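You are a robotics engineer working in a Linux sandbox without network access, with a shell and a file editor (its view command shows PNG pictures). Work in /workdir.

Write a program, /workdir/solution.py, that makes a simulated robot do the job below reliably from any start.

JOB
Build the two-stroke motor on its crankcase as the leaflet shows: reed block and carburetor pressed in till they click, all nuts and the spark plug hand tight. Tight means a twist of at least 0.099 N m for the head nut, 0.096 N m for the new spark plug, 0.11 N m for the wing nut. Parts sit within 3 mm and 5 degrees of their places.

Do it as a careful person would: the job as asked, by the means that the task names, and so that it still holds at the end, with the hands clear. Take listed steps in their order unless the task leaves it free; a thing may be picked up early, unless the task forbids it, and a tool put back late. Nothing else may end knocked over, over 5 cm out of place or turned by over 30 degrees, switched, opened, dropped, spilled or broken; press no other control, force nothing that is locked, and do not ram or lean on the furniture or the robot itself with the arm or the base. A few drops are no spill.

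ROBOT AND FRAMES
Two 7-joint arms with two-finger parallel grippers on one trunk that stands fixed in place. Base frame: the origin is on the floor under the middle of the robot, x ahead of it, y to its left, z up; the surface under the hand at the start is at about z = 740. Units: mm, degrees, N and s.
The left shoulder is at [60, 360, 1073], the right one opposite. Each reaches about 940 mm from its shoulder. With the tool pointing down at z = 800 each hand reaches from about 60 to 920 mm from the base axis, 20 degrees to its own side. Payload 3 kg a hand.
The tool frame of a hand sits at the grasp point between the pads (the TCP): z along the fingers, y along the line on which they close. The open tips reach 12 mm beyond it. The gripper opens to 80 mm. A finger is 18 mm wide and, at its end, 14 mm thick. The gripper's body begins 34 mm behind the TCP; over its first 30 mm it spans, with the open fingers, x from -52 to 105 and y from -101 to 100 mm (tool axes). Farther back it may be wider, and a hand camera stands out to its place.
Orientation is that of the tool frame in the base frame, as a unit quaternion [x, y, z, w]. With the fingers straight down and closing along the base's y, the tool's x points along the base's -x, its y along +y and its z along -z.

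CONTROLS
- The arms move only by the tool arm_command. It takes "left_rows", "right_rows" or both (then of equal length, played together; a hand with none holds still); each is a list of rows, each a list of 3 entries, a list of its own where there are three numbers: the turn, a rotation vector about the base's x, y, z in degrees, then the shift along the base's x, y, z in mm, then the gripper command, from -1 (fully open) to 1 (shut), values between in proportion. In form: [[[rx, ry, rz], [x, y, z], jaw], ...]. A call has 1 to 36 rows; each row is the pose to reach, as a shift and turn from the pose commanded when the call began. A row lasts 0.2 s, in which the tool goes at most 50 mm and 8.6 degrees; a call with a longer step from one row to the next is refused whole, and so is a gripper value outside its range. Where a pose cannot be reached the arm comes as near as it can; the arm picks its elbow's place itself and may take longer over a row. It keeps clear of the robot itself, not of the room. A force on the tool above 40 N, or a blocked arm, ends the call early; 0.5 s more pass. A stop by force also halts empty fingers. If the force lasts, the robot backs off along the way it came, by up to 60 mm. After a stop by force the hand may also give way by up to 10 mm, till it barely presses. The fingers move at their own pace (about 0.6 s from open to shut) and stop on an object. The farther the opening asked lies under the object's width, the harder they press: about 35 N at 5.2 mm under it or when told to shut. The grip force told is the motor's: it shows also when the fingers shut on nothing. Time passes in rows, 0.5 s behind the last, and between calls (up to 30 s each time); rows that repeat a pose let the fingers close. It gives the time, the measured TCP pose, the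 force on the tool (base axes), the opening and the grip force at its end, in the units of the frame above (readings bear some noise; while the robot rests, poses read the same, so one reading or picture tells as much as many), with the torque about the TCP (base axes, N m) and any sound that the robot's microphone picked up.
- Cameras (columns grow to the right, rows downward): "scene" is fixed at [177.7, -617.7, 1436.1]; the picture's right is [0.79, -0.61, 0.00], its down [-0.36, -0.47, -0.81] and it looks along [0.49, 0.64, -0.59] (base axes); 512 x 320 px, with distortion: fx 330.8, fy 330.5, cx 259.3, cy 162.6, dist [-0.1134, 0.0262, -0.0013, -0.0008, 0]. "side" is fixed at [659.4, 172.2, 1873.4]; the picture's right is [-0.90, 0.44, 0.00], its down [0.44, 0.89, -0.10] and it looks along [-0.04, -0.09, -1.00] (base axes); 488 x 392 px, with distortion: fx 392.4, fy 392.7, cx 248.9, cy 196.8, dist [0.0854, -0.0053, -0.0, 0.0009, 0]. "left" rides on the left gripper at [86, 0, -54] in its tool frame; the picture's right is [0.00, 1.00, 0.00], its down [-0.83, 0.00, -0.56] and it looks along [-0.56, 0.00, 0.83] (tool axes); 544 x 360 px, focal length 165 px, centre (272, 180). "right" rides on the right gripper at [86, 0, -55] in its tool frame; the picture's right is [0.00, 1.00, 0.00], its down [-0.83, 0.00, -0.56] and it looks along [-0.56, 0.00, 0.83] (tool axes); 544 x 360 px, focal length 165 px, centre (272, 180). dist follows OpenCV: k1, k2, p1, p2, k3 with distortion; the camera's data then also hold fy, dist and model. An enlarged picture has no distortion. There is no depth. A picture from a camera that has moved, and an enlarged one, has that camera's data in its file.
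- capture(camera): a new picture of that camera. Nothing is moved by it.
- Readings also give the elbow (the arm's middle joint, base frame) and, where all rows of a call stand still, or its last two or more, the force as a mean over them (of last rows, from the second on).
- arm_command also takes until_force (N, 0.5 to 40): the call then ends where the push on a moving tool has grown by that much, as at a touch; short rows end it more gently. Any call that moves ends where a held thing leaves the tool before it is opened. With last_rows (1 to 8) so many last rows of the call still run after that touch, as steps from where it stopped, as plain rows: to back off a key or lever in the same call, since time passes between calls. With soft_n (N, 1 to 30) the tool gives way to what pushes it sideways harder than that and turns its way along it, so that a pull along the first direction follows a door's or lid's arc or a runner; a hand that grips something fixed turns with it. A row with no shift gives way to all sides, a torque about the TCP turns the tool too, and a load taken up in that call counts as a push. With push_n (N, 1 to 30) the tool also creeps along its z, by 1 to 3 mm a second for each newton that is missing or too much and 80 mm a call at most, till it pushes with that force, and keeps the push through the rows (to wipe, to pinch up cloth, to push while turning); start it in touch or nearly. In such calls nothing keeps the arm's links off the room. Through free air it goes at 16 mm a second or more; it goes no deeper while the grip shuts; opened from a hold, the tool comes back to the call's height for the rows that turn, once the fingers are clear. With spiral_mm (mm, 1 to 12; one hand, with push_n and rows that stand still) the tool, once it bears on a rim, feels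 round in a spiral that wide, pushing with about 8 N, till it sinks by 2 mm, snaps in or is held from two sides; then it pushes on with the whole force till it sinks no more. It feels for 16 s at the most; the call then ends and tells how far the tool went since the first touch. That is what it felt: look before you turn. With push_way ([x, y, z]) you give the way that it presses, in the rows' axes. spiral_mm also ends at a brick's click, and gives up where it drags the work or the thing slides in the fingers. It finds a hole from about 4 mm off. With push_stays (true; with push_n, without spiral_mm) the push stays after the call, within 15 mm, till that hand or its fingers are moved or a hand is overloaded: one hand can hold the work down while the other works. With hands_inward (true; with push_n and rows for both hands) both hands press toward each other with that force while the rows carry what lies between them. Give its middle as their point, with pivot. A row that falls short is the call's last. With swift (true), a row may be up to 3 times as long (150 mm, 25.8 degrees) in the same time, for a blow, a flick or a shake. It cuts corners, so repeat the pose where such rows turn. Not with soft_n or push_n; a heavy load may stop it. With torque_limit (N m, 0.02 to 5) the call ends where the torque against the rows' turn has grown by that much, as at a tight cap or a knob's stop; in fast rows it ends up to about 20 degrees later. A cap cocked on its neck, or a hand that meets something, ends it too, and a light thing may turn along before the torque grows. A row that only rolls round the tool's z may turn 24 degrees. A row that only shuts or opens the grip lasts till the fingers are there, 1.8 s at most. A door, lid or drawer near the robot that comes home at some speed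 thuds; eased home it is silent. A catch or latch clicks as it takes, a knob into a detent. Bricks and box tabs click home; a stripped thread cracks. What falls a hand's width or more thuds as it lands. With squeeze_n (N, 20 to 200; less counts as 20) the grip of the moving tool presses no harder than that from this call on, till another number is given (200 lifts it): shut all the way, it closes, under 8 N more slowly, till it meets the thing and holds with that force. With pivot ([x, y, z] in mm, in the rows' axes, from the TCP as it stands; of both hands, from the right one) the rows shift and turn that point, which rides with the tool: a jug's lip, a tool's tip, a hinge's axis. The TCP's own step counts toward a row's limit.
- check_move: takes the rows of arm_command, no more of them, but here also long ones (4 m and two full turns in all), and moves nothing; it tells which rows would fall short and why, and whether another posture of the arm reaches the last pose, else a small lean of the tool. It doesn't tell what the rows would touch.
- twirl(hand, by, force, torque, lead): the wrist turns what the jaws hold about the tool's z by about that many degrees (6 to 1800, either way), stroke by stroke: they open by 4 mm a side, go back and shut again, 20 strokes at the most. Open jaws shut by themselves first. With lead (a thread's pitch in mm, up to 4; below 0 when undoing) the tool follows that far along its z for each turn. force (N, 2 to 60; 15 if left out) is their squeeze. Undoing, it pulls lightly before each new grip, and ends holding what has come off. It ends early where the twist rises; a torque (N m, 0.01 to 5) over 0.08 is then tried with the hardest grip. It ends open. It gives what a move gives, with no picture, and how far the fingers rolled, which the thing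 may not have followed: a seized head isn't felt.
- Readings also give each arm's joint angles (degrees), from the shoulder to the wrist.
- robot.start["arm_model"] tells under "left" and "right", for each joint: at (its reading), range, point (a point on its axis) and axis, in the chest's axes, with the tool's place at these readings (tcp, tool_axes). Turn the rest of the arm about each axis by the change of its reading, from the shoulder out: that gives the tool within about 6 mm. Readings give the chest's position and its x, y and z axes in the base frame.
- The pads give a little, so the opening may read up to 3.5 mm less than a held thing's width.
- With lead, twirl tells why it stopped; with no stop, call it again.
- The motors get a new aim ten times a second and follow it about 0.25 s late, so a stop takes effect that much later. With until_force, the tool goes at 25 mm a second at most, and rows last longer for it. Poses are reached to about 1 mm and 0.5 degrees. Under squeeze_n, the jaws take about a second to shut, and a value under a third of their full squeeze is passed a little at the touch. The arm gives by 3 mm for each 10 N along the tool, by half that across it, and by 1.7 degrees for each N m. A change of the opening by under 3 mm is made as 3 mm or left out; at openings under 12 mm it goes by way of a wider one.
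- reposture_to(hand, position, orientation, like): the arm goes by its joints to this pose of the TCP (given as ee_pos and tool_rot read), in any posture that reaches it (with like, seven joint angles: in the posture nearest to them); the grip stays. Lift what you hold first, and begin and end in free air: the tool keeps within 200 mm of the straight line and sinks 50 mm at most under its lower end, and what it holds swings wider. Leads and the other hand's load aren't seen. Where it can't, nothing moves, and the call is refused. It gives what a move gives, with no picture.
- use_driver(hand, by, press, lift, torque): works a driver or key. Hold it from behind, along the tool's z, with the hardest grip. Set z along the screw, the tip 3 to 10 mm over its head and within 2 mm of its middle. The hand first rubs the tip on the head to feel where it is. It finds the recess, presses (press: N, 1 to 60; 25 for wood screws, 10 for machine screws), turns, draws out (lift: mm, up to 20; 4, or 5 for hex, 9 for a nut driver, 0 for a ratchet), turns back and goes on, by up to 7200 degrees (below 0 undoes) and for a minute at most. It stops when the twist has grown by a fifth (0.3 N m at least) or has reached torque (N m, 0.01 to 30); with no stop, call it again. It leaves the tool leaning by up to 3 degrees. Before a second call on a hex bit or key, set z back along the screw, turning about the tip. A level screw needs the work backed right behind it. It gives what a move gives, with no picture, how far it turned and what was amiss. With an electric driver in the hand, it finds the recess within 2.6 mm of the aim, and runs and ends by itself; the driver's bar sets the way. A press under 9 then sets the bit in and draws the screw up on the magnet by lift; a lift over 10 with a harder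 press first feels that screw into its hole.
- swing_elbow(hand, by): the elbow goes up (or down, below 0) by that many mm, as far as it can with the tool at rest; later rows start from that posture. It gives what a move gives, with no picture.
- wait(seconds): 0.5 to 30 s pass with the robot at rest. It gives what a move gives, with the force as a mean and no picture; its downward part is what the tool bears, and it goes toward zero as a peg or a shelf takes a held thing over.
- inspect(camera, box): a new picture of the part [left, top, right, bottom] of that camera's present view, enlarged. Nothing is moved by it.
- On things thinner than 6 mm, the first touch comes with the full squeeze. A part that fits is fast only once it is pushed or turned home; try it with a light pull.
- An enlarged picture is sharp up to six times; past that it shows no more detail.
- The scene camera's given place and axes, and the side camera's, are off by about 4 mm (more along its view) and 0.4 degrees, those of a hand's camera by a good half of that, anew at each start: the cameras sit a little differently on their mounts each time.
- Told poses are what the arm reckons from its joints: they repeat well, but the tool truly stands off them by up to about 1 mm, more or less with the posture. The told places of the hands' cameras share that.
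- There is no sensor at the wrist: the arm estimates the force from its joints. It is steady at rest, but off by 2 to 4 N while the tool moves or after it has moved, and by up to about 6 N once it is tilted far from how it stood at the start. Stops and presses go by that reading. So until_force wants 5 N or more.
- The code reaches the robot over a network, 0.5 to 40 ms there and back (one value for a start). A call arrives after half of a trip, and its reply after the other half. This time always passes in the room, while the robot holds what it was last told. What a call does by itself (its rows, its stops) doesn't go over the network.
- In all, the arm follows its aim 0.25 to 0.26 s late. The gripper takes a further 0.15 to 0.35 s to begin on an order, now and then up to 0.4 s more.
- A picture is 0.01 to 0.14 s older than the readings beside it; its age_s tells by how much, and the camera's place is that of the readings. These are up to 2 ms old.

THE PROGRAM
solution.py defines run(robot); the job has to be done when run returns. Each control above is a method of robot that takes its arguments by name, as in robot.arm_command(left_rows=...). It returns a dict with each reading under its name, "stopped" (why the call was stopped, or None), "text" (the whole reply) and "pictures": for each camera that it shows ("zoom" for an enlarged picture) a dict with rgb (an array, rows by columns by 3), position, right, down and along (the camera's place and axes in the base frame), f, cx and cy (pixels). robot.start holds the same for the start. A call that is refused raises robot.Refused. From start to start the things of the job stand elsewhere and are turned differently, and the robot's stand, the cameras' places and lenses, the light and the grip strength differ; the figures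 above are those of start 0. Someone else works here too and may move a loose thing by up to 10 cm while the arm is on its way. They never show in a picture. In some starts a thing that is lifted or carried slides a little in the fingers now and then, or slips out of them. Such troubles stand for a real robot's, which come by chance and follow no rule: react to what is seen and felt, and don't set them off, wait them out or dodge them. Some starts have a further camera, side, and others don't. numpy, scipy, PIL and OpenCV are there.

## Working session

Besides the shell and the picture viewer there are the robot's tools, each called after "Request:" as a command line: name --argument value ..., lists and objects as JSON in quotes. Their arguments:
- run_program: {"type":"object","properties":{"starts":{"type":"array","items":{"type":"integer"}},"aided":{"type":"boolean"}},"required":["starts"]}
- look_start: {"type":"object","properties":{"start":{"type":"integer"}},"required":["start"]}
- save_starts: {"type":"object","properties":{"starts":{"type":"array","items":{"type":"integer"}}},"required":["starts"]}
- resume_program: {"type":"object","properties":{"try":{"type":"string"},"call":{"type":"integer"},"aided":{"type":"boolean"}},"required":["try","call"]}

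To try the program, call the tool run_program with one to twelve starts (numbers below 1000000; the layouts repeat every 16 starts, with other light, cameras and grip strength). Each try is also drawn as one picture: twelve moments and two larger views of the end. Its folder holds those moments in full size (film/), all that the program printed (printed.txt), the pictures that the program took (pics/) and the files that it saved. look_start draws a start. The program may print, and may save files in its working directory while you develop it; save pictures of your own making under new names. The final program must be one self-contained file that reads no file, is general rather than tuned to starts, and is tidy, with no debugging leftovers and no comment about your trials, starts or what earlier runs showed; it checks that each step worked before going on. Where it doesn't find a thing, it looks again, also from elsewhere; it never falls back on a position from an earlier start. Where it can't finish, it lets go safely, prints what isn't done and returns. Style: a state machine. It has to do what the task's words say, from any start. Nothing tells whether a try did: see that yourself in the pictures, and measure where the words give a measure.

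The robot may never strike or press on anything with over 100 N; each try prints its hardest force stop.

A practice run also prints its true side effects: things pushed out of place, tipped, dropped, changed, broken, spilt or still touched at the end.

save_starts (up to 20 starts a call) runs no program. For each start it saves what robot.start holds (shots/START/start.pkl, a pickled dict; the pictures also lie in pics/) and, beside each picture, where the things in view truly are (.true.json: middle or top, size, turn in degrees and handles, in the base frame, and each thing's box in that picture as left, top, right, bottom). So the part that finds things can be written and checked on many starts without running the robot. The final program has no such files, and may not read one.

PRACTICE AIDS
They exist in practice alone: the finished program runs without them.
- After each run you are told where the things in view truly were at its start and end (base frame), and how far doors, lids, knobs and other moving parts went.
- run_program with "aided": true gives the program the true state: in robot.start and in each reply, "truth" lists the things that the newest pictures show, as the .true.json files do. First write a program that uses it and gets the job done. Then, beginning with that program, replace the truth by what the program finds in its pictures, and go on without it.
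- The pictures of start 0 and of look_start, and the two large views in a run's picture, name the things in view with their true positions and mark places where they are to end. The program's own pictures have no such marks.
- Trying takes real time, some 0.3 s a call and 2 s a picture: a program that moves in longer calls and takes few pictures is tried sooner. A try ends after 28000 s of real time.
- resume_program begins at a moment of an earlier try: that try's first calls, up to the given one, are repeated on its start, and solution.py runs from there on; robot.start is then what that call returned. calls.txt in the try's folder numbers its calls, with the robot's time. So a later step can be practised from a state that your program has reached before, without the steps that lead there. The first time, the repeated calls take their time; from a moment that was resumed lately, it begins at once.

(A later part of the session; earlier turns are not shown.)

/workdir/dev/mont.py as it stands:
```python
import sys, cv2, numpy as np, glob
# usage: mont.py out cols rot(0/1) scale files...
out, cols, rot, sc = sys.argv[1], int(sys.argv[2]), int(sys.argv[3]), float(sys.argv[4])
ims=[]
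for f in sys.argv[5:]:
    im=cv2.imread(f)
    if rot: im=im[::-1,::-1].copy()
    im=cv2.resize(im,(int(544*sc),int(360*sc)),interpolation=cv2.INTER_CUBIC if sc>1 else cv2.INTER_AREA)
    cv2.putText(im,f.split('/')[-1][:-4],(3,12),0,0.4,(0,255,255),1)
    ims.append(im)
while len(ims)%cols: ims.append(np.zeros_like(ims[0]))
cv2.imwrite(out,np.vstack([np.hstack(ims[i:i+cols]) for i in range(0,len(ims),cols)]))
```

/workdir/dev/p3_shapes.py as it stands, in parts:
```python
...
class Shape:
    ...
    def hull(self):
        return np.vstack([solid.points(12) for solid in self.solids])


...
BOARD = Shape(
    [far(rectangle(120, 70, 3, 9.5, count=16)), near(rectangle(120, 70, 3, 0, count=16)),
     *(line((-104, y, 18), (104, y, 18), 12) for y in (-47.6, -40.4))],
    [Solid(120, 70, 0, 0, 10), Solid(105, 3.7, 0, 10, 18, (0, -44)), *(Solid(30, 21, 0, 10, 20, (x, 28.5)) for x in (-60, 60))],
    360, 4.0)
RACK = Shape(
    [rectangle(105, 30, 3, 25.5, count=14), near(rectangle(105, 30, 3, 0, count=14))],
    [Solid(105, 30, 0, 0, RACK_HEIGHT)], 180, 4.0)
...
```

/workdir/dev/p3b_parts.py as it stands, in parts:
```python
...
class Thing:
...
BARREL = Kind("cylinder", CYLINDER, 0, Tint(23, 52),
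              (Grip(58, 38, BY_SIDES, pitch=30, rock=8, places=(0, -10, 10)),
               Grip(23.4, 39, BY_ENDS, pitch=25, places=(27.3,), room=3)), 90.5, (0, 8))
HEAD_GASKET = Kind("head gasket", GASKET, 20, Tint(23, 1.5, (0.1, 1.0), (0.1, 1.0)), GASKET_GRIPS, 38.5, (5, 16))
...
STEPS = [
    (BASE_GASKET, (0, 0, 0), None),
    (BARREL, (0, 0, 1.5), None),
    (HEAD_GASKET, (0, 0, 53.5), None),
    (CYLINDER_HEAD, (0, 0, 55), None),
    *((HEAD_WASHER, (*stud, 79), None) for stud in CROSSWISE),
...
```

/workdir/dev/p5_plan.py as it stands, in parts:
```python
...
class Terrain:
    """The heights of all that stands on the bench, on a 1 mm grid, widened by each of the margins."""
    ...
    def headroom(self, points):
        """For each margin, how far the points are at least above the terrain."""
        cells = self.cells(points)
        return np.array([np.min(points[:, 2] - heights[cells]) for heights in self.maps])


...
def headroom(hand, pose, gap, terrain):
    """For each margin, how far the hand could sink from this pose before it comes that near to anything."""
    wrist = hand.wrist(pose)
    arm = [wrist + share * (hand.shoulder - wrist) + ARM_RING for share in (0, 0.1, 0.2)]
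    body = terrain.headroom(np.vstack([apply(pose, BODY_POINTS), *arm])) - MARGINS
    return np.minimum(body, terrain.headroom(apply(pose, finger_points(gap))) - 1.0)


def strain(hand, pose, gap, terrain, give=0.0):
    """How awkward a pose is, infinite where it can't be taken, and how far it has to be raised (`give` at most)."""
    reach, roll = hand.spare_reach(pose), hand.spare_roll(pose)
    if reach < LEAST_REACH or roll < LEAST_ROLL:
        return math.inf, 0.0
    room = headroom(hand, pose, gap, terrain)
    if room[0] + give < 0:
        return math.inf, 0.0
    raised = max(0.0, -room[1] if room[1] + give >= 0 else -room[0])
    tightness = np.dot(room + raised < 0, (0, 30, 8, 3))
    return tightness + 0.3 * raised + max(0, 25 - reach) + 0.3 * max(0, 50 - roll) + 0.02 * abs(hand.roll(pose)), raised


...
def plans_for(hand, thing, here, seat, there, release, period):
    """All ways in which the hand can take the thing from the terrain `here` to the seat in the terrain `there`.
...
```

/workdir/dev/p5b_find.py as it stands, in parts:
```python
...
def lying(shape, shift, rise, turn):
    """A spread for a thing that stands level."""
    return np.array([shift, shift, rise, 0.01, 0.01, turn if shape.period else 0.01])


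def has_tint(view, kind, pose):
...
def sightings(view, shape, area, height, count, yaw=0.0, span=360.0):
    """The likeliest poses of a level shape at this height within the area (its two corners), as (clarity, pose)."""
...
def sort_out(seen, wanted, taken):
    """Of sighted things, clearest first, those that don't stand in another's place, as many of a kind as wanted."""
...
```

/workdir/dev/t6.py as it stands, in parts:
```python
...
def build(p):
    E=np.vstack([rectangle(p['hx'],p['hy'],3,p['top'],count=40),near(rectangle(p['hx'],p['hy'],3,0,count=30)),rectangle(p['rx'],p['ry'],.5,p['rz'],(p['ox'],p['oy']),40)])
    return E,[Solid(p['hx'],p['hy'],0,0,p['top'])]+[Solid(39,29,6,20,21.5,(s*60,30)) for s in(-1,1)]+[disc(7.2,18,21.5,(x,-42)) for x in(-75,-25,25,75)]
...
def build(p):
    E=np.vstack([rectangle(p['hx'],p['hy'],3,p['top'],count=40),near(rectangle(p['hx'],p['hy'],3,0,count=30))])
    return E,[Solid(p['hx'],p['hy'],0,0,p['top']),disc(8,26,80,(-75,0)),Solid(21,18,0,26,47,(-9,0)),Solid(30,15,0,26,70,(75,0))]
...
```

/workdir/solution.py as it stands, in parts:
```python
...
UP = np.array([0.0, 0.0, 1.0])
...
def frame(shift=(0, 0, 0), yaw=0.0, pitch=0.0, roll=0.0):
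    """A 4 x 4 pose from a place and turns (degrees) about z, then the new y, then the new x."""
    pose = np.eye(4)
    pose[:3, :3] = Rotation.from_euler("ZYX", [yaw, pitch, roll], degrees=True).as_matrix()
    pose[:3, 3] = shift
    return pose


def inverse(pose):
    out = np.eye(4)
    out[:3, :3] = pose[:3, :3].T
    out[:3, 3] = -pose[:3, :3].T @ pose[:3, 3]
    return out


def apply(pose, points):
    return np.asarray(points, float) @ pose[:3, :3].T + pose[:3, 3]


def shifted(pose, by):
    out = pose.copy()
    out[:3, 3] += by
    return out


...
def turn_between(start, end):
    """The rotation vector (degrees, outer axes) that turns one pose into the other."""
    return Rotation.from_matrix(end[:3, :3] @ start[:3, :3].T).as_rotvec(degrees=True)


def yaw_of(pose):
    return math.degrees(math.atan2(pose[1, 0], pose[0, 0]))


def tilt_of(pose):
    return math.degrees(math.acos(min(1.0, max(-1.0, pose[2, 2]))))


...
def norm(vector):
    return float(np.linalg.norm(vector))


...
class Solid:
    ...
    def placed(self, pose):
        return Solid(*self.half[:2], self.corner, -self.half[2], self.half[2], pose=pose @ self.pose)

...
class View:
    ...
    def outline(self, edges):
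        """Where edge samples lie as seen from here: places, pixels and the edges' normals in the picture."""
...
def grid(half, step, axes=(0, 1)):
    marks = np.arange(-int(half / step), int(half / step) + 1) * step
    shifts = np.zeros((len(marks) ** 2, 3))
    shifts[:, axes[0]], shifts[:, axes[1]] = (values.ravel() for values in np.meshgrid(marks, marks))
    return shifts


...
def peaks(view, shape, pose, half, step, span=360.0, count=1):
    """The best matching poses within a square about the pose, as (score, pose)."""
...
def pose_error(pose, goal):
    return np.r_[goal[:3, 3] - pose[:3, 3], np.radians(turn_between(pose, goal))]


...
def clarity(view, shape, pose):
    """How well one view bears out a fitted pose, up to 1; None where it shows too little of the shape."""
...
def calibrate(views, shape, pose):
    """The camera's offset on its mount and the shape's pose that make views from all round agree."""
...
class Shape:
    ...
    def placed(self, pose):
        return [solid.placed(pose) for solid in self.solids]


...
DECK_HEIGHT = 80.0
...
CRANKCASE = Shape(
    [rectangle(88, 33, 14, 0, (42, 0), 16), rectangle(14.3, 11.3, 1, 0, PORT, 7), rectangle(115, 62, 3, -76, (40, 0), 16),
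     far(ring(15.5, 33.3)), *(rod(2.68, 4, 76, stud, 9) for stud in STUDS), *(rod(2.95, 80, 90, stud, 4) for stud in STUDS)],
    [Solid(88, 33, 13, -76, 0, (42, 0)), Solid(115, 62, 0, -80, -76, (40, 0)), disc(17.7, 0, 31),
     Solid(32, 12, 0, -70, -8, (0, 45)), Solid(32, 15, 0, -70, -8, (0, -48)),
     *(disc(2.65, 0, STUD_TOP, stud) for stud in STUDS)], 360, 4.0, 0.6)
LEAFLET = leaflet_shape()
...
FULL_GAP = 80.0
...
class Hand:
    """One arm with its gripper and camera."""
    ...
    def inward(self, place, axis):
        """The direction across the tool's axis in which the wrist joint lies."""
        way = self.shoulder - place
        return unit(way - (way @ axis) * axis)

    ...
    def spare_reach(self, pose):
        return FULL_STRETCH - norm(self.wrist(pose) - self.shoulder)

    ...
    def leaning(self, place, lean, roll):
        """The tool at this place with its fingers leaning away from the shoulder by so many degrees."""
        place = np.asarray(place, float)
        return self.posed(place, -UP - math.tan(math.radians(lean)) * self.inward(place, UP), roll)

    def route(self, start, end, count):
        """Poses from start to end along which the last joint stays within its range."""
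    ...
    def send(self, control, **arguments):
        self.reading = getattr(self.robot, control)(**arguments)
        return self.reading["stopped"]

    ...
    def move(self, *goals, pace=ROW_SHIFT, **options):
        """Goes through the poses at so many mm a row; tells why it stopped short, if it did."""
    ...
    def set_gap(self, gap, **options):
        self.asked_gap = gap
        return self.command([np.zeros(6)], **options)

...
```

```bash
cd /workdir; sed -i 's/Grip(58, 38, BY_SIDES/Grip(58, 41, BY_SIDES/; s/90.5, (0, 8))/90.5, (0, 9))/' dev/p3b_parts.py; sed -i 's/(0, 30, 8, 3))/(0, 18, 6, 3))/' dev/p5_plan.py
cat > dev/p6_job.py <<'E'


# ---------------------------------------------------------------- the job

HOVER = 75.0
CALIBRATION_POSES = ((0, 0), (0, 75), (30, 0), (0, -75), (0, -150), (35, -160))
SURVEY_SHIFTS = ((0, 0), (-60, 90), (70, -90), (40, 130))
ENGINE_BOX = [(x, y, z) for x, z in ((-50, 0), (135, 0), (-32, 95), (32, 95)) for y in (-38, 38)]
MAX_SETBACKS = 6


class Stuck(Exception):
    """The job can't go on."""


def around(shape, pose, border):
    points = apply(pose, shape.edges[:, :3])
    return np.vstack([points + border * way for way in np.vstack([np.eye(3), -np.eye(3)])[[0, 1, 3, 4]]])


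class Builder:
    """The state machine: each state is a method that does one stage and returns the state that follows."""

    def __init__(self, robot):
        self.hands = [Hand(robot, side) for side in ("left", "right")]
        self.engine = {}
        self.fixtures = {}
        self.loose, self.fitted = [], []
        self.plan = self.spot = self.views = self.held = None
        self.setbacks = self.surveys = 0

    def run(self):
        state = self.find_crankcase
        while state is not None:
            state = state()

    # What is known

    @property
    def step(self):
        return STEPS[len(self.fitted)]

    def bench(self, hand):
        return self.engine[hand][2, 3] - DECK_HEIGHT

    def built(self, hand):
        """The solids of the parts that are on the motor."""
        return [solid for thing in self.fitted for solid in thing.kind.shape.placed(self.engine[hand] @ thing.pose)]

    def terrain(self, hand, without=None):
        solids = CRANKCASE.placed(self.engine[hand]) + self.built(hand)
        solids += [solid for shape, pose in self.fixtures.items() for solid in shape.placed(pose)]
        solids += [solid for thing in self.loose if thing is not without for solid in thing.solids]
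        return Terrain(solids, self.bench(hand))

    def seat(self, hand):
        """Where the present step's part belongs."""
        _, place, guide = self.step
        seat = frame(place)
        for thing in self.fitted:
            if thing.kind is guide:
                seat[:2, 3] = thing.pose[:2, 3]
        return self.engine[hand] @ seat

    def setback(self, why):
        self.setbacks += 1
        print(f"{self.step[0].name}: {why}")
        if self.setbacks > MAX_SETBACKS:
            raise Stuck(why)

    # Getting about

    def travel(self, hand, goal, load=None):
        """Goes up, across and down to the goal, or as near above it as is safe."""
        for other in self.hands:
            rest = other.leaning(other.shoulder + (340, other.sign * 110, 30), 0, 0)
            if other is not hand and norm((other.pose - rest)[:3, 3]) > 20:
                self.cross(other, rest)
        self.cross(hand, goal, load)

    def cross(self, hand, goal, load=None):
        terrain, start = self.terrain(hand, self.plan.thing if load is not None else None), hand.pose

        def room(pose):
            below = math.inf if load is None else terrain.headroom(apply(pose, load))[-1]
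            return min(below, headroom(hand, pose, FULL_GAP, terrain)[-1])

        def lifted(pose, height):
            pose = shifted(pose, (height - pose[2, 3]) * UP)
            while hand.spare_reach(pose) < 4:
                pose = shifted(pose, 3 * hand.inward(pose[:3, 3], UP))
            return pose

        goal = shifted(goal, max(0.0, 3 - room(goal)) * UP)
        height = max(start[2, 3], goal[2, 3])
        level = hand.route(lifted(start, height), lifted(goal, height), 40)
        height += max(0.0, 15 - min(map(room, level)))
        stop = hand.move(lifted(start, height), lifted(goal, height), goal)
        if stop:
            print("stopped on the way:", stop)

    def register(self, hand, views):
        """Brings the hand's idea of the crankcase's place up to date."""
        for view in views:
            view.blockers += self.built(hand)
        self.engine[hand] = fit(views, CRANKCASE, self.engine[hand], np.array([0.5, 0.5, 0.15, 0.02, 0.02, 0.2]), (4, 3, 2, 1.5))

    # The states

    def find_crankcase(self):
        area = ((560, -360), (920, 360))
        bench = 740.0
        clear, pose = max((seen for hand in self.hands
                           for seen in sightings(hand.first_view, CRANKCASE, area, bench + DECK_HEIGHT, 2, -90, 120)),
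                          key=lambda seen: seen[0])
        self.engine = {hand: pose for hand in self.hands}
        area = (pose[:2, 3] + (80, -120), pose[:2, 3] + (320, 360))
        self.fixtures[LEAFLET] = max((seen for hand in self.hands
                                      for seen in sightings(hand.first_view, LEAFLET, area, bench, 2, -90, 50)),
                                     key=lambda seen: seen[0])[1]
        return self.calibrate_cameras

    def calibrate_cameras(self):
        for hand in self.hands:
            views = []
            for lean, roll in CALIBRATION_POSES:
                pose = hand.leaning(apply(self.engine[hand], (30, 0, 30)), lean, roll) @ frame((0, 0, -125))
                while hand.spare_reach(pose) < 15:
                    pose = shifted(pose, 10 * hand.inward(pose[:3, 3], UP))
                self.travel(hand, pose)
                views.append(hand.look(apply(self.engine[hand], ENGINE_BOX)))
            _, pose = peaks(views[0], CRANKCASE, self.engine[hand], 14, 2, 12)[0]
            hand.correction, self.engine[hand] = calibrate(views, CRANKCASE, pose)
        return self.survey

    def survey(self):
        wanted = [kind for kind, _, _ in STEPS[len(self.fitted):]]
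        shift = SURVEY_SHIFTS[self.surveys % len(SURVEY_SHIFTS)]
        self.surveys += 1
        seen, supports = [], {shape: [] for shape in (BOARD, RACK) if shape not in self.fixtures}
        for hand in self.hands[::-1]:
            middle = self.engine[hand][:3, 3] + (5, hand.sign * 250, -DECK_HEIGHT)
            eye = middle + (shift[0] - 90, hand.sign * shift[1], 380)
            pose = frame(pitch=187)
            self.travel(hand, shifted(pose, eye - (pose @ hand.mount)[:3, 3]))
            view = hand.look(middle + [(x, y, 0) for x in (-235, 210) for y in (-235, 235)], 4)
            area = (middle[:2] - 240, middle[:2] + 240)
            for shape in supports:
                supports[shape] += sightings(view, shape, area, middle[2], 3)
            for kind in dict.fromkeys(wanted):
                found = sightings(view, kind.shape, area, middle[2] + kind.rest, wanted.count(kind) + 5)
                seen += [(clear, Thing(kind, pose)) for clear, pose in found if clear > kind.clear and has_tint(view, kind, pose)]
        for shape, found in supports.items():
            clear, pose = max(found, key=lambda one: one[0])
            if clear > 0.5:
                self.fixtures[shape] = pose
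        self.loose = sort_out(seen, wanted, CRANKCASE.placed(self.engine[self.hands[0]]) + LEAFLET.placed(self.fixtures[LEAFLET]))
        return self.choose

    def choose(self):
        if len(self.fitted) == len(STEPS):
            return self.finish
        kind = self.step[0]
        things = [thing for thing in self.loose if thing.kind is kind]
        if not things:
            self.setback("not found")
            return self.survey
        terrains = {thing: self.terrain(self.hands[0], thing) for thing in things}
        rise = kind.entry if kind.finish == "screw" else 0.0
        period = kind.shape.period if kind.shape.period > 60 else 15
        self.spot = None
        plans = [plan for hand in self.hands for thing, terrain in terrains.items()
                 for plan in plans_for(hand, thing, terrain, shifted(self.seat(hand), rise * UP), terrain, kind.release, period)]
        if not plans:
            self.spot = self.free_spot(kind)
            plans = [plan for hand in self.hands for thing, terrain in terrains.items()
                     for plan in plans_for(hand, thing, terrain, self.spot, terrain, (0, 0), 15)]
        if not plans:
            raise Stuck("out of reach")
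        self.plan = min(plans, key=lambda plan: plan.cost)
        return self.approach

    def free_spot(self, kind):
        """A bare place on the bench that both hands reach easily."""
        hand = self.hands[0]
        terrain, engine = self.terrain(hand), self.engine[hand]
        patch = grid(kind.shape.radius + 35, 8) + (self.bench(hand) + 1) * UP
        spots = [np.array([engine[0, 3] - back, y, 0]) for back in range(110, 201, 15) for y in range(-400, 401, 20)]
        spots = [spot for spot in spots if terrain.headroom(spot + patch)[-1] > 0]
        if not spots:
            raise Stuck("no room to set it down")
        spot = min(spots, key=lambda spot: max(norm((spot - hand.shoulder)[:2]) for hand in self.hands))
        return frame(spot + (self.bench(hand) - kind.shape.hull[:, 2].min()) * UP, yaw_of(engine))

    def approach(self):
        plan = self.plan
        hand, thing, shape = plan.hand, plan.thing, plan.thing.kind.shape
        hand.asked_gap = FULL_GAP
        self.travel(hand, shifted(plan.grasp, HOVER * UP))
        view = hand.look(around(shape, thing.pose, 10))
        _, pose = peaks(view, shape, thing.pose, 10, 0.6 * shape.step, 24)[0]
        pose = fit([view], shape, pose, lying(shape, 3, 0.05, 8))
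        if (clarity(view, shape, pose) or 0) < 0.8 * thing.kind.clear:
            self.setback("not where it was")
            return self.survey
        thing.pose, self.views = pose, [view]
        return self.grip

    def grip(self):
        plan = self.plan
        hand, thing, shape = plan.hand, plan.thing, plan.thing.kind.shape
        hand.set_gap(plan.grip.open_gap)
        stop = hand.move(shifted(plan.grasp, 35 * UP), pace=20) or hand.move(plan.grasp, pace=4, until_force=10)
        if stop:
            hand.move(shifted(hand.pose, HOVER * UP), pace=20)
            self.setback("the fingers met something: " + stop)
            return self.survey
        self.views.append(hand.look(around(shape, thing.pose, 3)))
        thing.pose = fit(self.views, shape, thing.pose, lying(shape, 1, 0.7, 3), (8, 5, 4, 3, 2))
        held = inverse(hand.pose) @ thing.pose
        hand.set_gap(0, squeeze_n=plan.grip.squeeze)
        if not -4 < hand.gap - plan.grip.width < 2:
            hand.set_gap(plan.grip.open_gap)
            hand.move(shifted(hand.pose, HOVER * UP), pace=20)
            self.setback("the grip missed it")
            return self.survey
        self.held = inverse(plan.hold)
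        self.held[[0, 2], 3] = held[[0, 2], 3] if not plan.rock else self.held[[0, 2], 3]
        hand.move(shifted(hand.pose, 25 * UP), pace=6)
        return self.carry

    def target(self, height):
        """The tool's pose that holds the part so high over where it is to go."""
        plan = self.plan
        seat = self.seat(plan.hand) if self.spot is None else self.spot
        wanted = seat @ frame(height * UP, plan.yaw)
        if plan.thing.kind.shape.period <= 60:
            place = wanted[:3, 3].copy()
            turn = (wanted @ plan.hold @ self.held)
            wanted = frame(place, yaw_of(turn))
        return wanted @ inverse(self.held)

    def study_hold(self):
        hand, shape = self.plan.hand, self.plan.thing.kind.shape
        pose = hand.pose @ self.held
        view = hand.look(around(shape, pose, 3))
        loose = 1.5 if self.plan.rock else 0.06
        found = fit([view], shape, pose, np.array([loose] * 3 + [0.5, 0.5, 1.0 if shape.period else 0.01]), (8, 5, 4, 3, 2))
        self.held = inverse(hand.pose) @ found
        return clarity(view, shape, found)

    def carry(self):
        plan = self.plan
        hand, kind = plan.hand, plan.thing.kind
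        entry = kind.entry if self.spot is None else 0.0
        self.travel(hand, self.target(entry + 45), apply(self.held, kind.shape.hull))
        if hand.gap < plan.grip.width - 4:
            self.loose.remove(plan.thing)
            self.setback("it slipped out")
            return self.survey
        self.study_hold()
        return self.insert if self.spot is None else self.set_down

    def set_down(self):
        plan = self.plan
        hand = plan.hand
        hand.move(self.target(8), pace=15)
        hand.move(self.target(-2), pace=1, until_force=6)
        plan.thing.pose = hand.pose @ self.held
        plan.thing.pose = frame((*plan.thing.pose[:2, 3], self.spot[2, 3]), yaw_of(plan.thing.pose))
        hand.set_gap(plan.grip.open_gap)
        hand.move(shifted(hand.pose, 40 * UP), pace=15)
        return self.choose

    def engine_view(self, hand):
        view = hand.look(apply(self.engine[hand], ENGINE_BOX))
        if self.held is not None:
            view.blockers += self.plan.thing.kind.shape.placed(hand.pose @ self.held)
        return view

    def align(self, height):
        hand = self.plan.hand
        goal = self.target(height)
        hand.move(shifted(goal, 3 * UP), pace=3)
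        aim = goal
        for _ in range(4):
            hand.move(aim, pace=1.5)
            error = pose_error(hand.pose, goal)
            if norm(error[:2]) < 0.2 and norm(error[3:]) < math.radians(0.25):
                break
            hand.move(shifted(goal, 4 * UP), pace=3)

    def insert(self):
        plan = self.plan
        hand, kind = plan.hand, plan.thing.kind
        views = [self.engine_view(hand)]
        hand.move(self.target(kind.entry + 10), pace=12)
        views.append(self.engine_view(hand))
        self.register(hand, views)
        self.align(kind.entry + 2.5)
        if kind.finish == "screw":
            stop = hand.move(self.target(kind.entry - 5), pace=0.7, until_force=6)
            return self.screw
        bottom = plan.release if plan.release else -1.5
        stop = hand.move(self.target(kind.entry - 5), pace=1.0, until_force=8)
        if not stop:
            stop = hand.move(self.target(bottom), pace=2.5, until_force=10)
        height = (hand.pose @ self.held - self.seat(hand))[2, 3]
        if kind.finish == "press":
            return self.press
        if height > plan.release + 2:
            self.setback(f"it sticks {height:.1f} mm above its seat")
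            hand.move(self.target(kind.entry + 45), pace=6)
            self.study_hold()
            return self.insert
        return self.release

    def screw(self):
        hand = self.plan.hand
        for _ in range(5):
            hand.send("twirl", hand=hand.side, by=1800, force=15, torque=0.16, lead=1.0)
            if hand.reading["stopped"]:
                break
        return self.release

    def press(self):
        return self.release

    def release(self):
        plan = self.plan
        hand = plan.hand
        hand.set_gap(plan.grip.open_gap)
        self.held = None
        rise = max(0.0, plan.thing.kind.entry - plan.release)
        hand.move(shifted(hand.pose, rise * UP), pace=8)
        hand.move(shifted(hand.pose, 35 * UP), pace=20)
        return self.verify

    def verify(self):
        plan = self.plan
        hand, kind = plan.hand, plan.thing.kind
        hand.set_gap(FULL_GAP)
        seat = self.seat(hand) @ frame(yaw=plan.yaw)
        view = hand.look(around(kind.shape, seat, 8))
        found = fit([view], kind.shape, seat, np.array([0.3, 0.3, 2, 0.5, 0.5, 1]))
        self.loose.remove(plan.thing)
        self.fitted.append(Thing(kind, inverse(self.engine[hand]) @ seat))
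        self.setbacks = 0
        return self.choose

    def finish(self):
        return None


def run(robot):
    try:
        Builder(robot).run()
    except Stuck as why:
        print("Not done:", why)
E
cat > dev/x_dev.py <<'E'


# ================================================================ dev hooks
import pickle, time, sys, base64, zlib, builtins, traceback
np.set_printoptions(precision=2, suppress=True, linewidth=200)
_log = []
_n = [0]
def log(*a):
    _log.append(f'[{_n[0]}] ' + ' '.join(str(x) for x in a))
    with open('log.txt', 'a') as f: f.write(_log[-1] + '\n')
def print(*a):
    log('PRINT', *a); builtins.print(f'[{_n[0]}]', *a)
def desc(p): return f'({p[0,3]:.2f},{p[1,3]:.2f},{p[2,3]:.2f}) y{yaw_of(p):.1f} t{tilt_of(p):.1f}'
class Proxy:
    def __init__(s, r): s.r = r; s.start = r.start; s.truth = None
    def __getattr__(s, name):
        def call(**kw):
            r = getattr(s.r, name)(**kw); _n[0] += 1
            if r.get('truth'): s.truth = r['truth']
            if name != 'inspect':
                side = 'left' if 'left_rows' in kw or kw.get('hand') == 'left' else 'right'
                opts = {k: v for k, v in kw.items() if not k.endswith('rows') and k != 'hand'}
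                extra = [l for l in r['text'].split('\n') if not l.startswith(('left', 'right', 'time', 'chest'))]
                if side + '_ee_pos' in r:
                    log('   ', name[:5], side[0], len(kw.get(side + '_rows', ())), opts or '', r[side + '_ee_pos'], 'F', r[side + '_wrist_force'], 'M', r[side + '_moment'], 'gap', r[side + '_finger_gap'], r[side + '_finger_force'], 't', r['time'], ' '.join(extra)[:400])
            return r
        return call
SHAPES = {k: v for k, v in list(globals().items()) if isinstance(v, Shape)}
KINDS = {k.name: k for k, _, _ in STEPS}
def sname(shape): return next((k for k, v in SHAPES.items() if v is shape), '?')
def keep(v): return dict(rgb=v.rgb.astype(np.uint8), pose=v.pose, f=v.focal, centre=v.centre, blockers=[(s.half, s.corner, s.pose) for s in v.blockers])
_fit = fit
_k = [0]
def fit(views, shape, pose, spread, *a, **kw):
    out = _fit(views, shape, pose, spread, *a, **kw)
    who = sys._getframe(1).f_code.co_name
    if who in ('sightings', '<listcomp>') or QUIET: return out
    cl = [round(clarity(v, shape, out) or 0, 2) for v in views]
    _k[0] += 1
    log('  fit', _k[0], who, sname(shape), desc(out), 'moved', np.r_[(out - pose)[:3, 3], turn_between(pose, out)], cl)
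    v = views[-1]
    if v.size[0] <= 1100:
        im = np.ascontiguousarray(v.rgb[:, :, ::-1].astype(np.uint8))
        e, _ = v.seen(shape, out)
        for q in v.outline(e)[1]: cv2.circle(im, tuple(np.round(q * 16).astype(int)), 14, (0, 255, 0), -1, cv2.LINE_AA, 4)
        cv2.imwrite(f'f{_k[0]:03d}_{_n[0]}_{who[:6]}.jpg', im)
    return out
QUIET = False
_look = Hand.look
def look(self, *a, **kw):
    v = _look(self, *a, **kw)
    with open('views.pkl', 'ab') as f:
        d = keep(v); d.pop('rgb'); pickle.dump((_n[0], self.side, self.pose, self.gap, d), f)
    return v
Hand.look = look
def dump(b):
    th = lambda L: [(t.kind.name, t.pose) for t in L]
    d = dict(n=_n[0], engine=[b.engine[h] for h in b.hands], fixtures={sname(s): p for s, p in b.fixtures.items()}, loose=th(b.loose), fitted=th(b.fitted), surveys=b.surveys,
             hands=[(h.correction, h.asked_gap) for h in b.hands])
    pickle.dump(d, open(f'state_{_n[0]}.pkl', 'wb'))
def restore(robot, d):
    first = pickle.loads(zlib.decompress(base64.b64decode(FIRST)))
    for s in ('left', 'right'): first['pictures'][s]['rgb'] = np.zeros((360, 544, 3), np.uint8)
    now = robot.start; robot.start = first
    b = Builder(robot); _n[0] = d['n']
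    now = robot.r.wait(seconds=0.5); _n[0] += 1
    for h, e, (c, g) in zip(b.hands, d['engine'], d['hands']): h.reading, h.correction, h.asked_gap = now, c, g; b.engine[h] = e
    b.fixtures = {SHAPES[k]: p for k, p in d['fixtures'].items()}
    b.loose = [Thing(KINDS[k], p) for k, p in d['loose']]; b.fitted = [Thing(KINDS[k], p) for k, p in d['fitted']]; b.surveys = d['surveys']
    return b
def _wrap(name):
    f = getattr(Builder, name)
    def g(self):
        if name == 'choose':
            dump(self)
            if len(self.fitted) >= STOP_AT: return None
        t = time.time()
        log(name.upper(), (self.step[0].name if len(self.fitted) < len(STEPS) else ''), len(self.fitted))
        r = f(self)
        if name == 'choose' and self.plan:
            p = self.plan; log('  plan', p.hand.side, round(p.cost), desc(p.thing.pose), 'hold', desc(p.hold @ frame(pitch=180)), 'rock', p.rock, 'yaw', p.yaw, 'rel', round(p.release, 1), 'spot', self.spot is not None and desc(self.spot))
        if name == 'survey': log('  found', len(self.loose), [(t.kind.name, t.pose[:2, 3].round()) for t in self.loose] if len(self.loose) != len(STEPS) - len(self.fitted) else '')
        return r
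    g.__name__ = name
    setattr(Builder, name, g)
for _name in STATES.split(): _wrap(_name)
_run = run
def run(robot):
    robot = Proxy(robot); t = time.time()
    try:
        if STATE is None:
            d = {k: v for k, v in robot.start.items() if k not in ('pictures', 'truth')}
            d['pictures'] = {s: {k: v for k, v in robot.start['pictures'][s].items() if k != 'rgb'} for s in ('left', 'right')}
            pickle.dump(d, open('first.pkl', 'wb'))
            _run(robot)
        else:
            open('first.pkl', 'wb').write(zlib.decompress(base64.b64decode(FIRST)))
            b = restore(robot, pickle.loads(zlib.decompress(base64.b64decode(STATE))))
            Builder.__init__ = lambda self, r: self.__dict__.update(b.__dict__)
            Builder.find_crankcase = EXPERIMENT if 'EXPERIMENT' in globals() else lambda self: self.choose
            _run(robot)
    except Exception:
        print(traceback.format_exc()[-900:])
    log('END', round(time.time() - t))
E
cat > dev/build.py <<'E'
import sys, glob, base64, zlib, re
# build.py final | dev [stop_at] [state.pkl] [experiment.py]
parts=['p1_geo','p2_view','p3_shapes','p3b_parts','p4_hand','p5_plan','p5b_find','p6_job']
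src=''.join(open(f'/workdir/dev/{p}.py').read() for p in parts)
if sys.argv[1]!='final':
    stop=int(sys.argv[2]) if len(sys.argv)>2 else 99
    job=open('/workdir/dev/p6_job.py').read()
    states=sorted(set(re.findall(r'(?:return|else|state =) self\.(\w+)(?=\s*(?:$|if ))',job,re.M))&set(re.findall(r'def (\w+)\(self\)',job))-{'step'})
    src+=f'\nSTOP_AT={stop}\nSTATES={" ".join(states)!r}\n'
    enc=lambda f:base64.b64encode(zlib.compress(open(f,'rb').read())).decode()
    if len(sys.argv)>3:
        src+=f'STATE={enc(sys.argv[3])!r}\nFIRST={enc(sys.argv[3].rsplit("/",1)[0]+"/first.pkl")!r}\n'
    else: src+='STATE=None\n'
    src+=open('/workdir/dev/x_dev.py').read()
    if len(sys.argv)>4: src+=open(sys.argv[4]).read()
open('/workdir/solution.py','w').write(src); compile(src,'s','exec'); print(len(src.split('\n')),'lines')
E
python dev/build.py dev 9; grep STATES= solution.py
```

```text
1411 lines
STATES='approach calibrate_cameras carry choose find_crankcase finish grip insert press release screw set_down survey verify'
```

Request:
run_program --starts '[3]' --aided true

```text
start 3: the program ran to its end; ended at 361 s after 170 calls; force stops 0; side effects: none; picture: runs/009_start3/film.png
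truly, at the start (base frame, mm): base gasket middle [692.0, 394.0, 761.0], turned -88.0 degrees; finned cylinder middle [800.0, 249.0, 766.0], turned -72.0 degrees; head gasket middle [696.0, 274.0, 761.0], turned -88.0 degrees; cylinder head middle [802.0, 382.0, 754.0], turned -129.0 degrees; head washer middle [620.0, 407.0, 760.0], turned -88.0 degrees; head washer middle [622.0, 357.0, 760.0], turned -88.0 degrees; head washer middle [623.0, 307.0, 760.0], turned -88.0 degrees; head washer middle [625.0, 257.0, 760.0], turned -88.0 degrees; filter dish middle [739.0, -141.0, 745.0], turned -73.0 degrees; pleated filter middle [740.0, -252.0, 754.0], turned -102.0 degrees; filter cover middle [719.0, -332.0, 745.0], turned -85.0 degrees; head nut middle [563.0, -111.0, 746.0], turned -100.0 degrees; head nut middle [578.0, -179.0, 746.0], turned -60.0 degrees; head nut middle [667.0, -229.0, 746.0], turned -50.0 degrees; head nut middle [602.0, -251.0, 746.0], turned -34.0 degrees; new spark plug middle [885.0, -161.0, 789.0], turned -98.0 degrees
truly, at the end (base frame, mm): base gasket middle [735.0, 80.0, 821.0], turned -90.0 degrees; finned cylinder middle [641.0, 160.0, 769.0], turned -134.0 degrees; head gasket middle [706.0, 272.0, 761.0], turned -112.0 degrees; cylinder head middle [802.0, 382.0, 754.0], turned -129.0 degrees; head washer middle [620.0, 408.0, 760.0], turned -88.0 degrees; head washer middle [622.0, 358.0, 760.0], turned -88.0 degrees; head washer middle [623.0, 308.0, 760.0], turned -88.0 degrees; head washer middle [625.0, 258.0, 760.0], turned -88.0 degrees; filter dish middle [739.0, -141.0, 745.0], turned -73.0 degrees; pleated filter middle [740.0, -252.0, 754.0], turned -102.0 degrees; filter cover middle [719.0, -332.0, 745.0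], turned -85.0 degrees; head nut middle [563.0, -111.0, 746.0], turned -100.0 degrees; head nut middle [578.0, -179.0, 746.0], turned -60.0 degrees; head nut middle [667.0, -229.0, 746.0], turned -50.0 degrees; head nut middle [602.0, -251.0, 746.0], turned -34.0 degrees; new spark plug middle [885.0, -161.0, 789.0], turned -98.0 degrees
[76] stopped on the way: stopped in row 6 (left hand): the held thing left the tool; the commanded pose is now the measured one
[76] cylinder: it slipped out
[88] cylinder: not found
[104] cylinder: not found
[126] cylinder: not found
[142] cylinder: not found
[154] cylinder: not found
[170] cylinder: not found
[170] Not done: not found
```

```bash
cd /workdir; sed -n '/^\[4[0-9]\] CHOOSE/,$p' runs/009_start3/log.txt | head -60 | cut -c1-230
```

```text
[43] CHOOSE base gasket 0
[43]   plan left 27 (693.56,395.69,760.69) y-88.3 t0.0 hold (0.00,0.00,8.00) y0.0 t0.0 rock 0.0 yaw 0 rel 54.0 spot False
[43] APPROACH base gasket 0
[44]     arm_c l 18  [693.8, 396.3, 842.9] F [-1.6, 0.4, -1.3] M [-0.04, -0.18, 0.16] gap 79.9 0.0 t 108.6 
[45]   fit 1 approach GASKET (693.24,395.65,760.63) y-88.3 t0.0 moved [-0.32 -0.04 -0.05  0.    0.   -0.02] [0.8]
[45] GRIP base gasket 0
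[46]     arm_c l 1  [693.7, 396.2, 843.2] F [-1.5, 0.5, -0.9] M [-0.04, -0.18, 0.21] gap 73.9 0.0 t 109.8 
[47]     arm_c l 2  [693.7, 395.4, 803.7] F [-0.8, 0.0, 0.6] M [0.0, -0.12, 0.08] gap 73.9 0.0 t 110.7 
[48]     arm_c l 9 {'until_force': 10} [693.2, 395.7, 768.7] F [-0.6, 0.4, 1.1] M [-0.09, -0.23, 0.1] gap 73.9 0.1 t 113.0 
[49]   fit 2 grip GASKET (693.36,395.19,759.78) y-88.4 t0.0 moved [ 0.12 -0.46 -0.86  0.   -0.   -0.01] [0.81, 0.76]
[50]     arm_c l 1 {'squeeze_n': 20} [693.2, 395.8, 768.8] F [-0.4, 0.5, 1.1] M [-0.08, -0.2, 0.08] gap 57.1 17.9 t 114.8 
[51]     arm_c l 5  [692.8, 396.4, 793.8] F [-1.4, -0.2, 0.2] M [0.06, -0.19, 0.25] gap 57.1 18.3 t 116.3 
[51] CARRY base gasket 0
[52]     arm_c l 13  [735.7, 80.5, 966.4] F [-0.4, -1.0, 0.6] M [0.04, -0.11, 0.26] gap 57.1 17.3 t 119.6 
[53]   fit 3 study_hold GASKET (735.70,80.02,957.40) y-90.4 t3.8 moved [-0.01  0.08 -0.08 -3.52  0.83 -0.06] [0.21]
[53] INSERT base gasket 0
[55]     arm_c l 3  [735.6, 81.7, 931.0] F [-1.2, 0.8, -0.6] M [-0.17, -0.15, 0.06] gap 57.1 17.8 t 120.8 
[56]   fit 4 register CRANKCASE (735.75,80.64,820.45) y-90.1 t0.1 moved [-0.13  0.   -0.04 -0.   -0.   -0.02] [0.47, 0.43]
[57]     arm_c l 2  [735.2, 80.0, 927.3] F [-1.2, 0.6, -0.4] M [0.03, -0.18, 0.19] gap 57.1 17.9 t 121.8 
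[58]     arm_c l 3  [735.3, 80.3, 924.5] F [-1.1, 0.3, -0.5] M [-0.08, -0.17, 0.18] gap 57.1 17.7 t 123.0 
[59]     arm_c l 2  [735.6, 80.8, 928.3] F [-2.1, -1.0, -1.5] M [0.01, -0.1, -0.02] gap 57.1 18.0 t 123.9 
[60]     arm_c l 3  [735.6, 80.6, 923.4] F [-2.1, -0.7, -0.9] M [0.08, -0.06, 0.14] gap 57.1 18.4 t 125.0 
[61]     arm_c l 7 {'until_force': 8} [735.7, 80.4, 916.7] F [-2.2, -0.8, -0.6] M [0.12, -0.17, 0.27] gap 57.1 18.2 t 126.9 
[62]     arm_c l 14 {'until_force': 10} [735.3, 80.8, 883.2] F [-1.4, 0.0, -0.3] M [0.07, -0.15, 0.17] gap 57.1 17.8 t 130.2 
[62] RELEASE base gasket 0
[63]     arm_c l 1  [735.3, 80.5, 883.3] F [-1.2, 0.0, -0.2] M [0.1, -0.13, 0.15] gap 74.2 0.1 t 131.4 
[64]     arm_c l 5  [735.0, 80.6, 922.0] F [-1.1, -0.3, -0.2] M [0.08, -0.18, 0.0] gap 74.2 0.0 t 132.9 
[65]     arm_c l 2  [735.0, 80.7, 956.6] F [-1.7, 0.4, 0.0] M [0.0, -0.19, 0.03] gap 74.2 0.0 t 133.8 
[65] VERIFY base gasket 0
[66]     arm_c l 1  [735.0, 80.8, 956.7] F [-1.6, 0.4, 0.1] M [-0.01, -0.17, 0.03] gap 79.9 0.0 t 134.9 
[67]   fit 5 verify GASKET (735.66,80.73,819.84) y-90.0 t0.2 moved [-0.09  0.09 -0.61  0.03 -0.06  0.05] [0.41]
[67] CHOOSE cylinder 1
[67]   plan left 14 (803.30,243.01,739.94) y-71.8 t0.0 hold (0.00,0.00,53.00) y0.0 t0.0 rock 0.0 yaw 0 rel 7.5 spot False
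[67] APPROACH cylinder 1
[68]     arm_c l 7  [804.0, 242.9, 868.3] F [-2.0, -0.2, 0.4] M [-0.12, -0.25, 0.02] gap 79.9 0.0 t 137.4 
[69]   fit 6 approach CYLINDER (803.11,242.20,739.93) y-71.9 t0.0 moved [-0.19 -0.8  -0.01  0.   -0.   -0.05] [0.78]
[69] GRIP cylinder 1
[70]     arm_c l 1  [803.9, 242.8, 867.8] F [-2.0, 0.0, -0.5] M [0.14, -0.22, 0.19] gap 73.9 0.0 t 138.5 
[71]     arm_c l 2  [802.3, 242.6, 827.4] F [-1.9, 1.1, 0.2] M [-0.13, -0.06, 0.17] gap 73.9 0.1 t 139.4 
[72]     arm_c l 9 {'until_force': 10} [803.1, 241.9, 793.1] F [-1.3, 0.6, 0.3] M [-0.12, -0.12, 0.06] gap 73.9 0.0 t 141.7 
[73]   fit 7 grip CYLINDER (803.06,242.05,739.53) y-71.9 t0.0 moved [-0.05 -0.15 -0.4  -0.   -0.    0.01] [0.78, 0.55]
[74]     arm_c l 1 {'squeeze_n': 200.0} [802.9, 241.9, 793.2] F [-0.5, 0.7, 0.1] M [-0.03, -0.02, 0.09] gap 57.8 32.0 t 143.4 
[75]     arm_c l 5  [803.7, 242.5, 818.2] F [-1.3, -0.7, -1.9] M [0.13, -0.14, 0.03] gap 57.8 31.9 t 144.9 
[75] CARRY cylinder 1
[76]     arm_c l 10  [789.2, 207.7, 1011.1] F [-0.9, -0.6, -0.5] M [0.14, -0.1, 0.07] gap 5.6 0.0 t 147.0 heard: thud stopped in row 6 (left hand): the held thing left the tool; the commanded pose is now the measured one
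[76] PRINT stopped on the way: stopped in row 6 (left hand): the held thing left the tool; the commanded pose is now the measured one
[76] PRINT cylinder: it slipped out
[76] SURVEY cylinder 1
[77]     arm_c l 19  [399.7, 469.9, 1102.9] F [-1.1, 0.6, 0.3] M [-0.05, -0.13, 0.13] gap 0.0 25.3 t 151.6 
[78]     arm_c r 11  [669.2, -257.9, 1056.3] F [1.1, 0.4, 2.3] M [0.02, -0.11, 0.06] gap 79.9 0.1 t 154.4 
[83]     arm_c r 11  [399.7, -470.3, 1102.7] F [2.3, 0.5, -1.3] M [-0.07, 0.08, -0.08] gap 79.9 0.1 t 171.7 
[84]     arm_c l 10  [669.0, 420.6, 1056.8] F [-1.8, 0.4, -0.4] M [-0.12, -0.26, -0.03] gap 0.0 24.9 t 174.3 
[88]   found 17 [('pleated filter', array([ 741., -250.])), ('filter cover', array([ 721., -331.])), ('filter dish', array([ 741., -139.])), ('washer', array([623., 359.])), ('washer', array([624., 309.])), ('head gasket', array([
[88] CHOOSE cylinder 1
[88] PRINT cylinder: not found
[88]   plan left 14 (803.06,242.05,739.53) y-71.9 t0.0 hold (0.00,0.00,53.00) y0.0 t0.0 rock 0.0 yaw 0 rel 7.5 spot False
[88] SURVEY cylinder 1
[89]     arm_c l 10  [400.4, 469.0, 1102.6] F [-0.9, -0.2, 0.3] M [0.02, -0.16, 0.14] gap 0.0 25.3 t 188.2 
[90]     arm_c r 15  [754.8, -95.5, 1093.2] F [0.0, -0.1, -1.9] M [0.03, -0.08, 0.07] gap 79.9 0.1 t 192.0 
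[97]     arm_c r 14  [399.4, -470.2, 1103.1] F [0.7, 1.4, -1.1] M [-0.08, -0.24, -0.01] gap 79.9 0.0 t 207.3 
```

View /workdir/runs/009_start3/film.png

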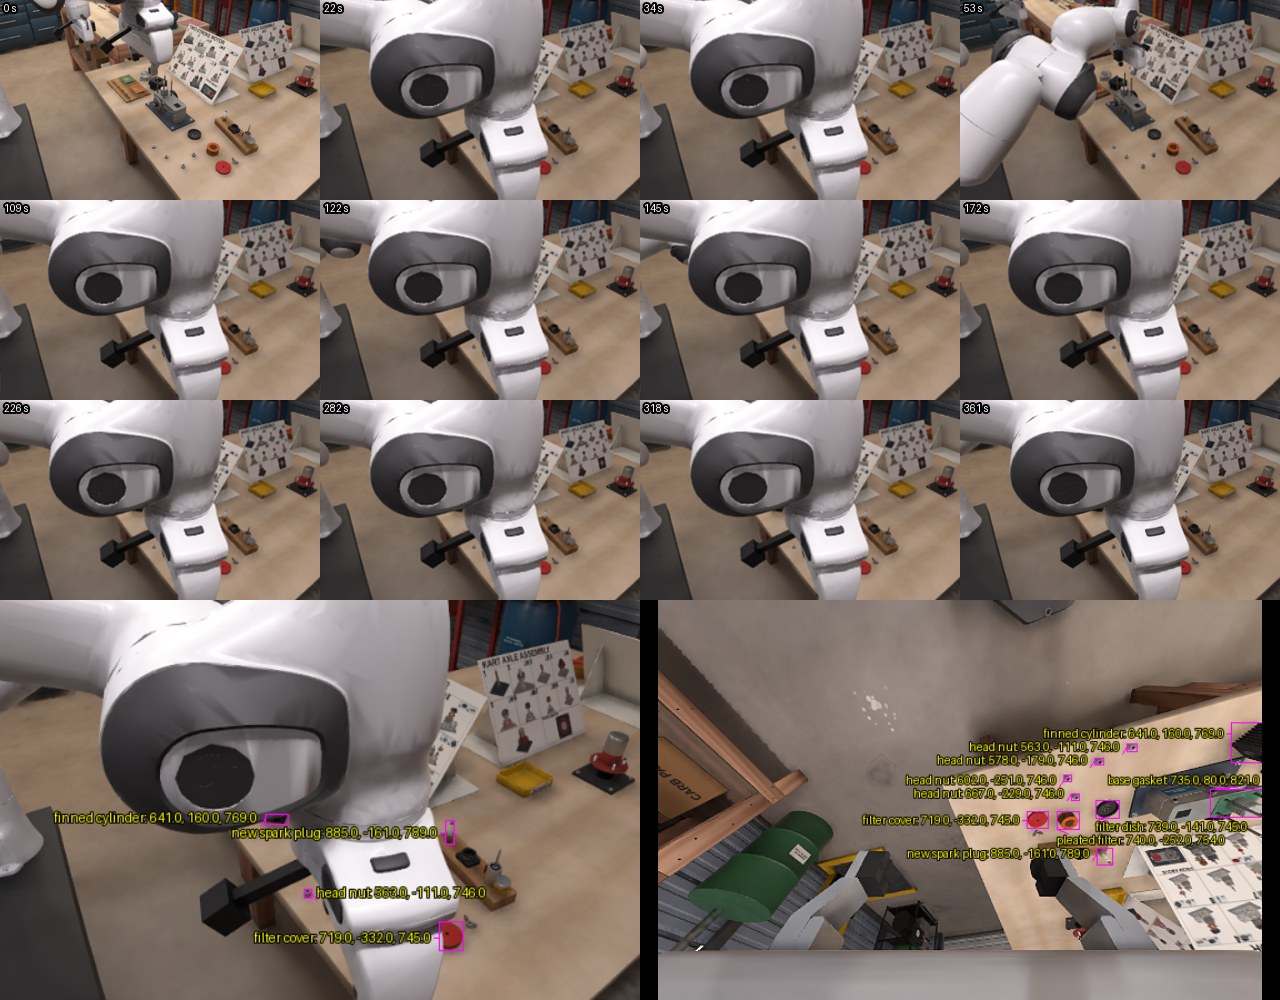

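```bash
cd /workdir; python dev/mont.py pics/m.png 3 1 1 runs/009_start3/f00[2-7]*.jpg
```

```text
(no output)
```

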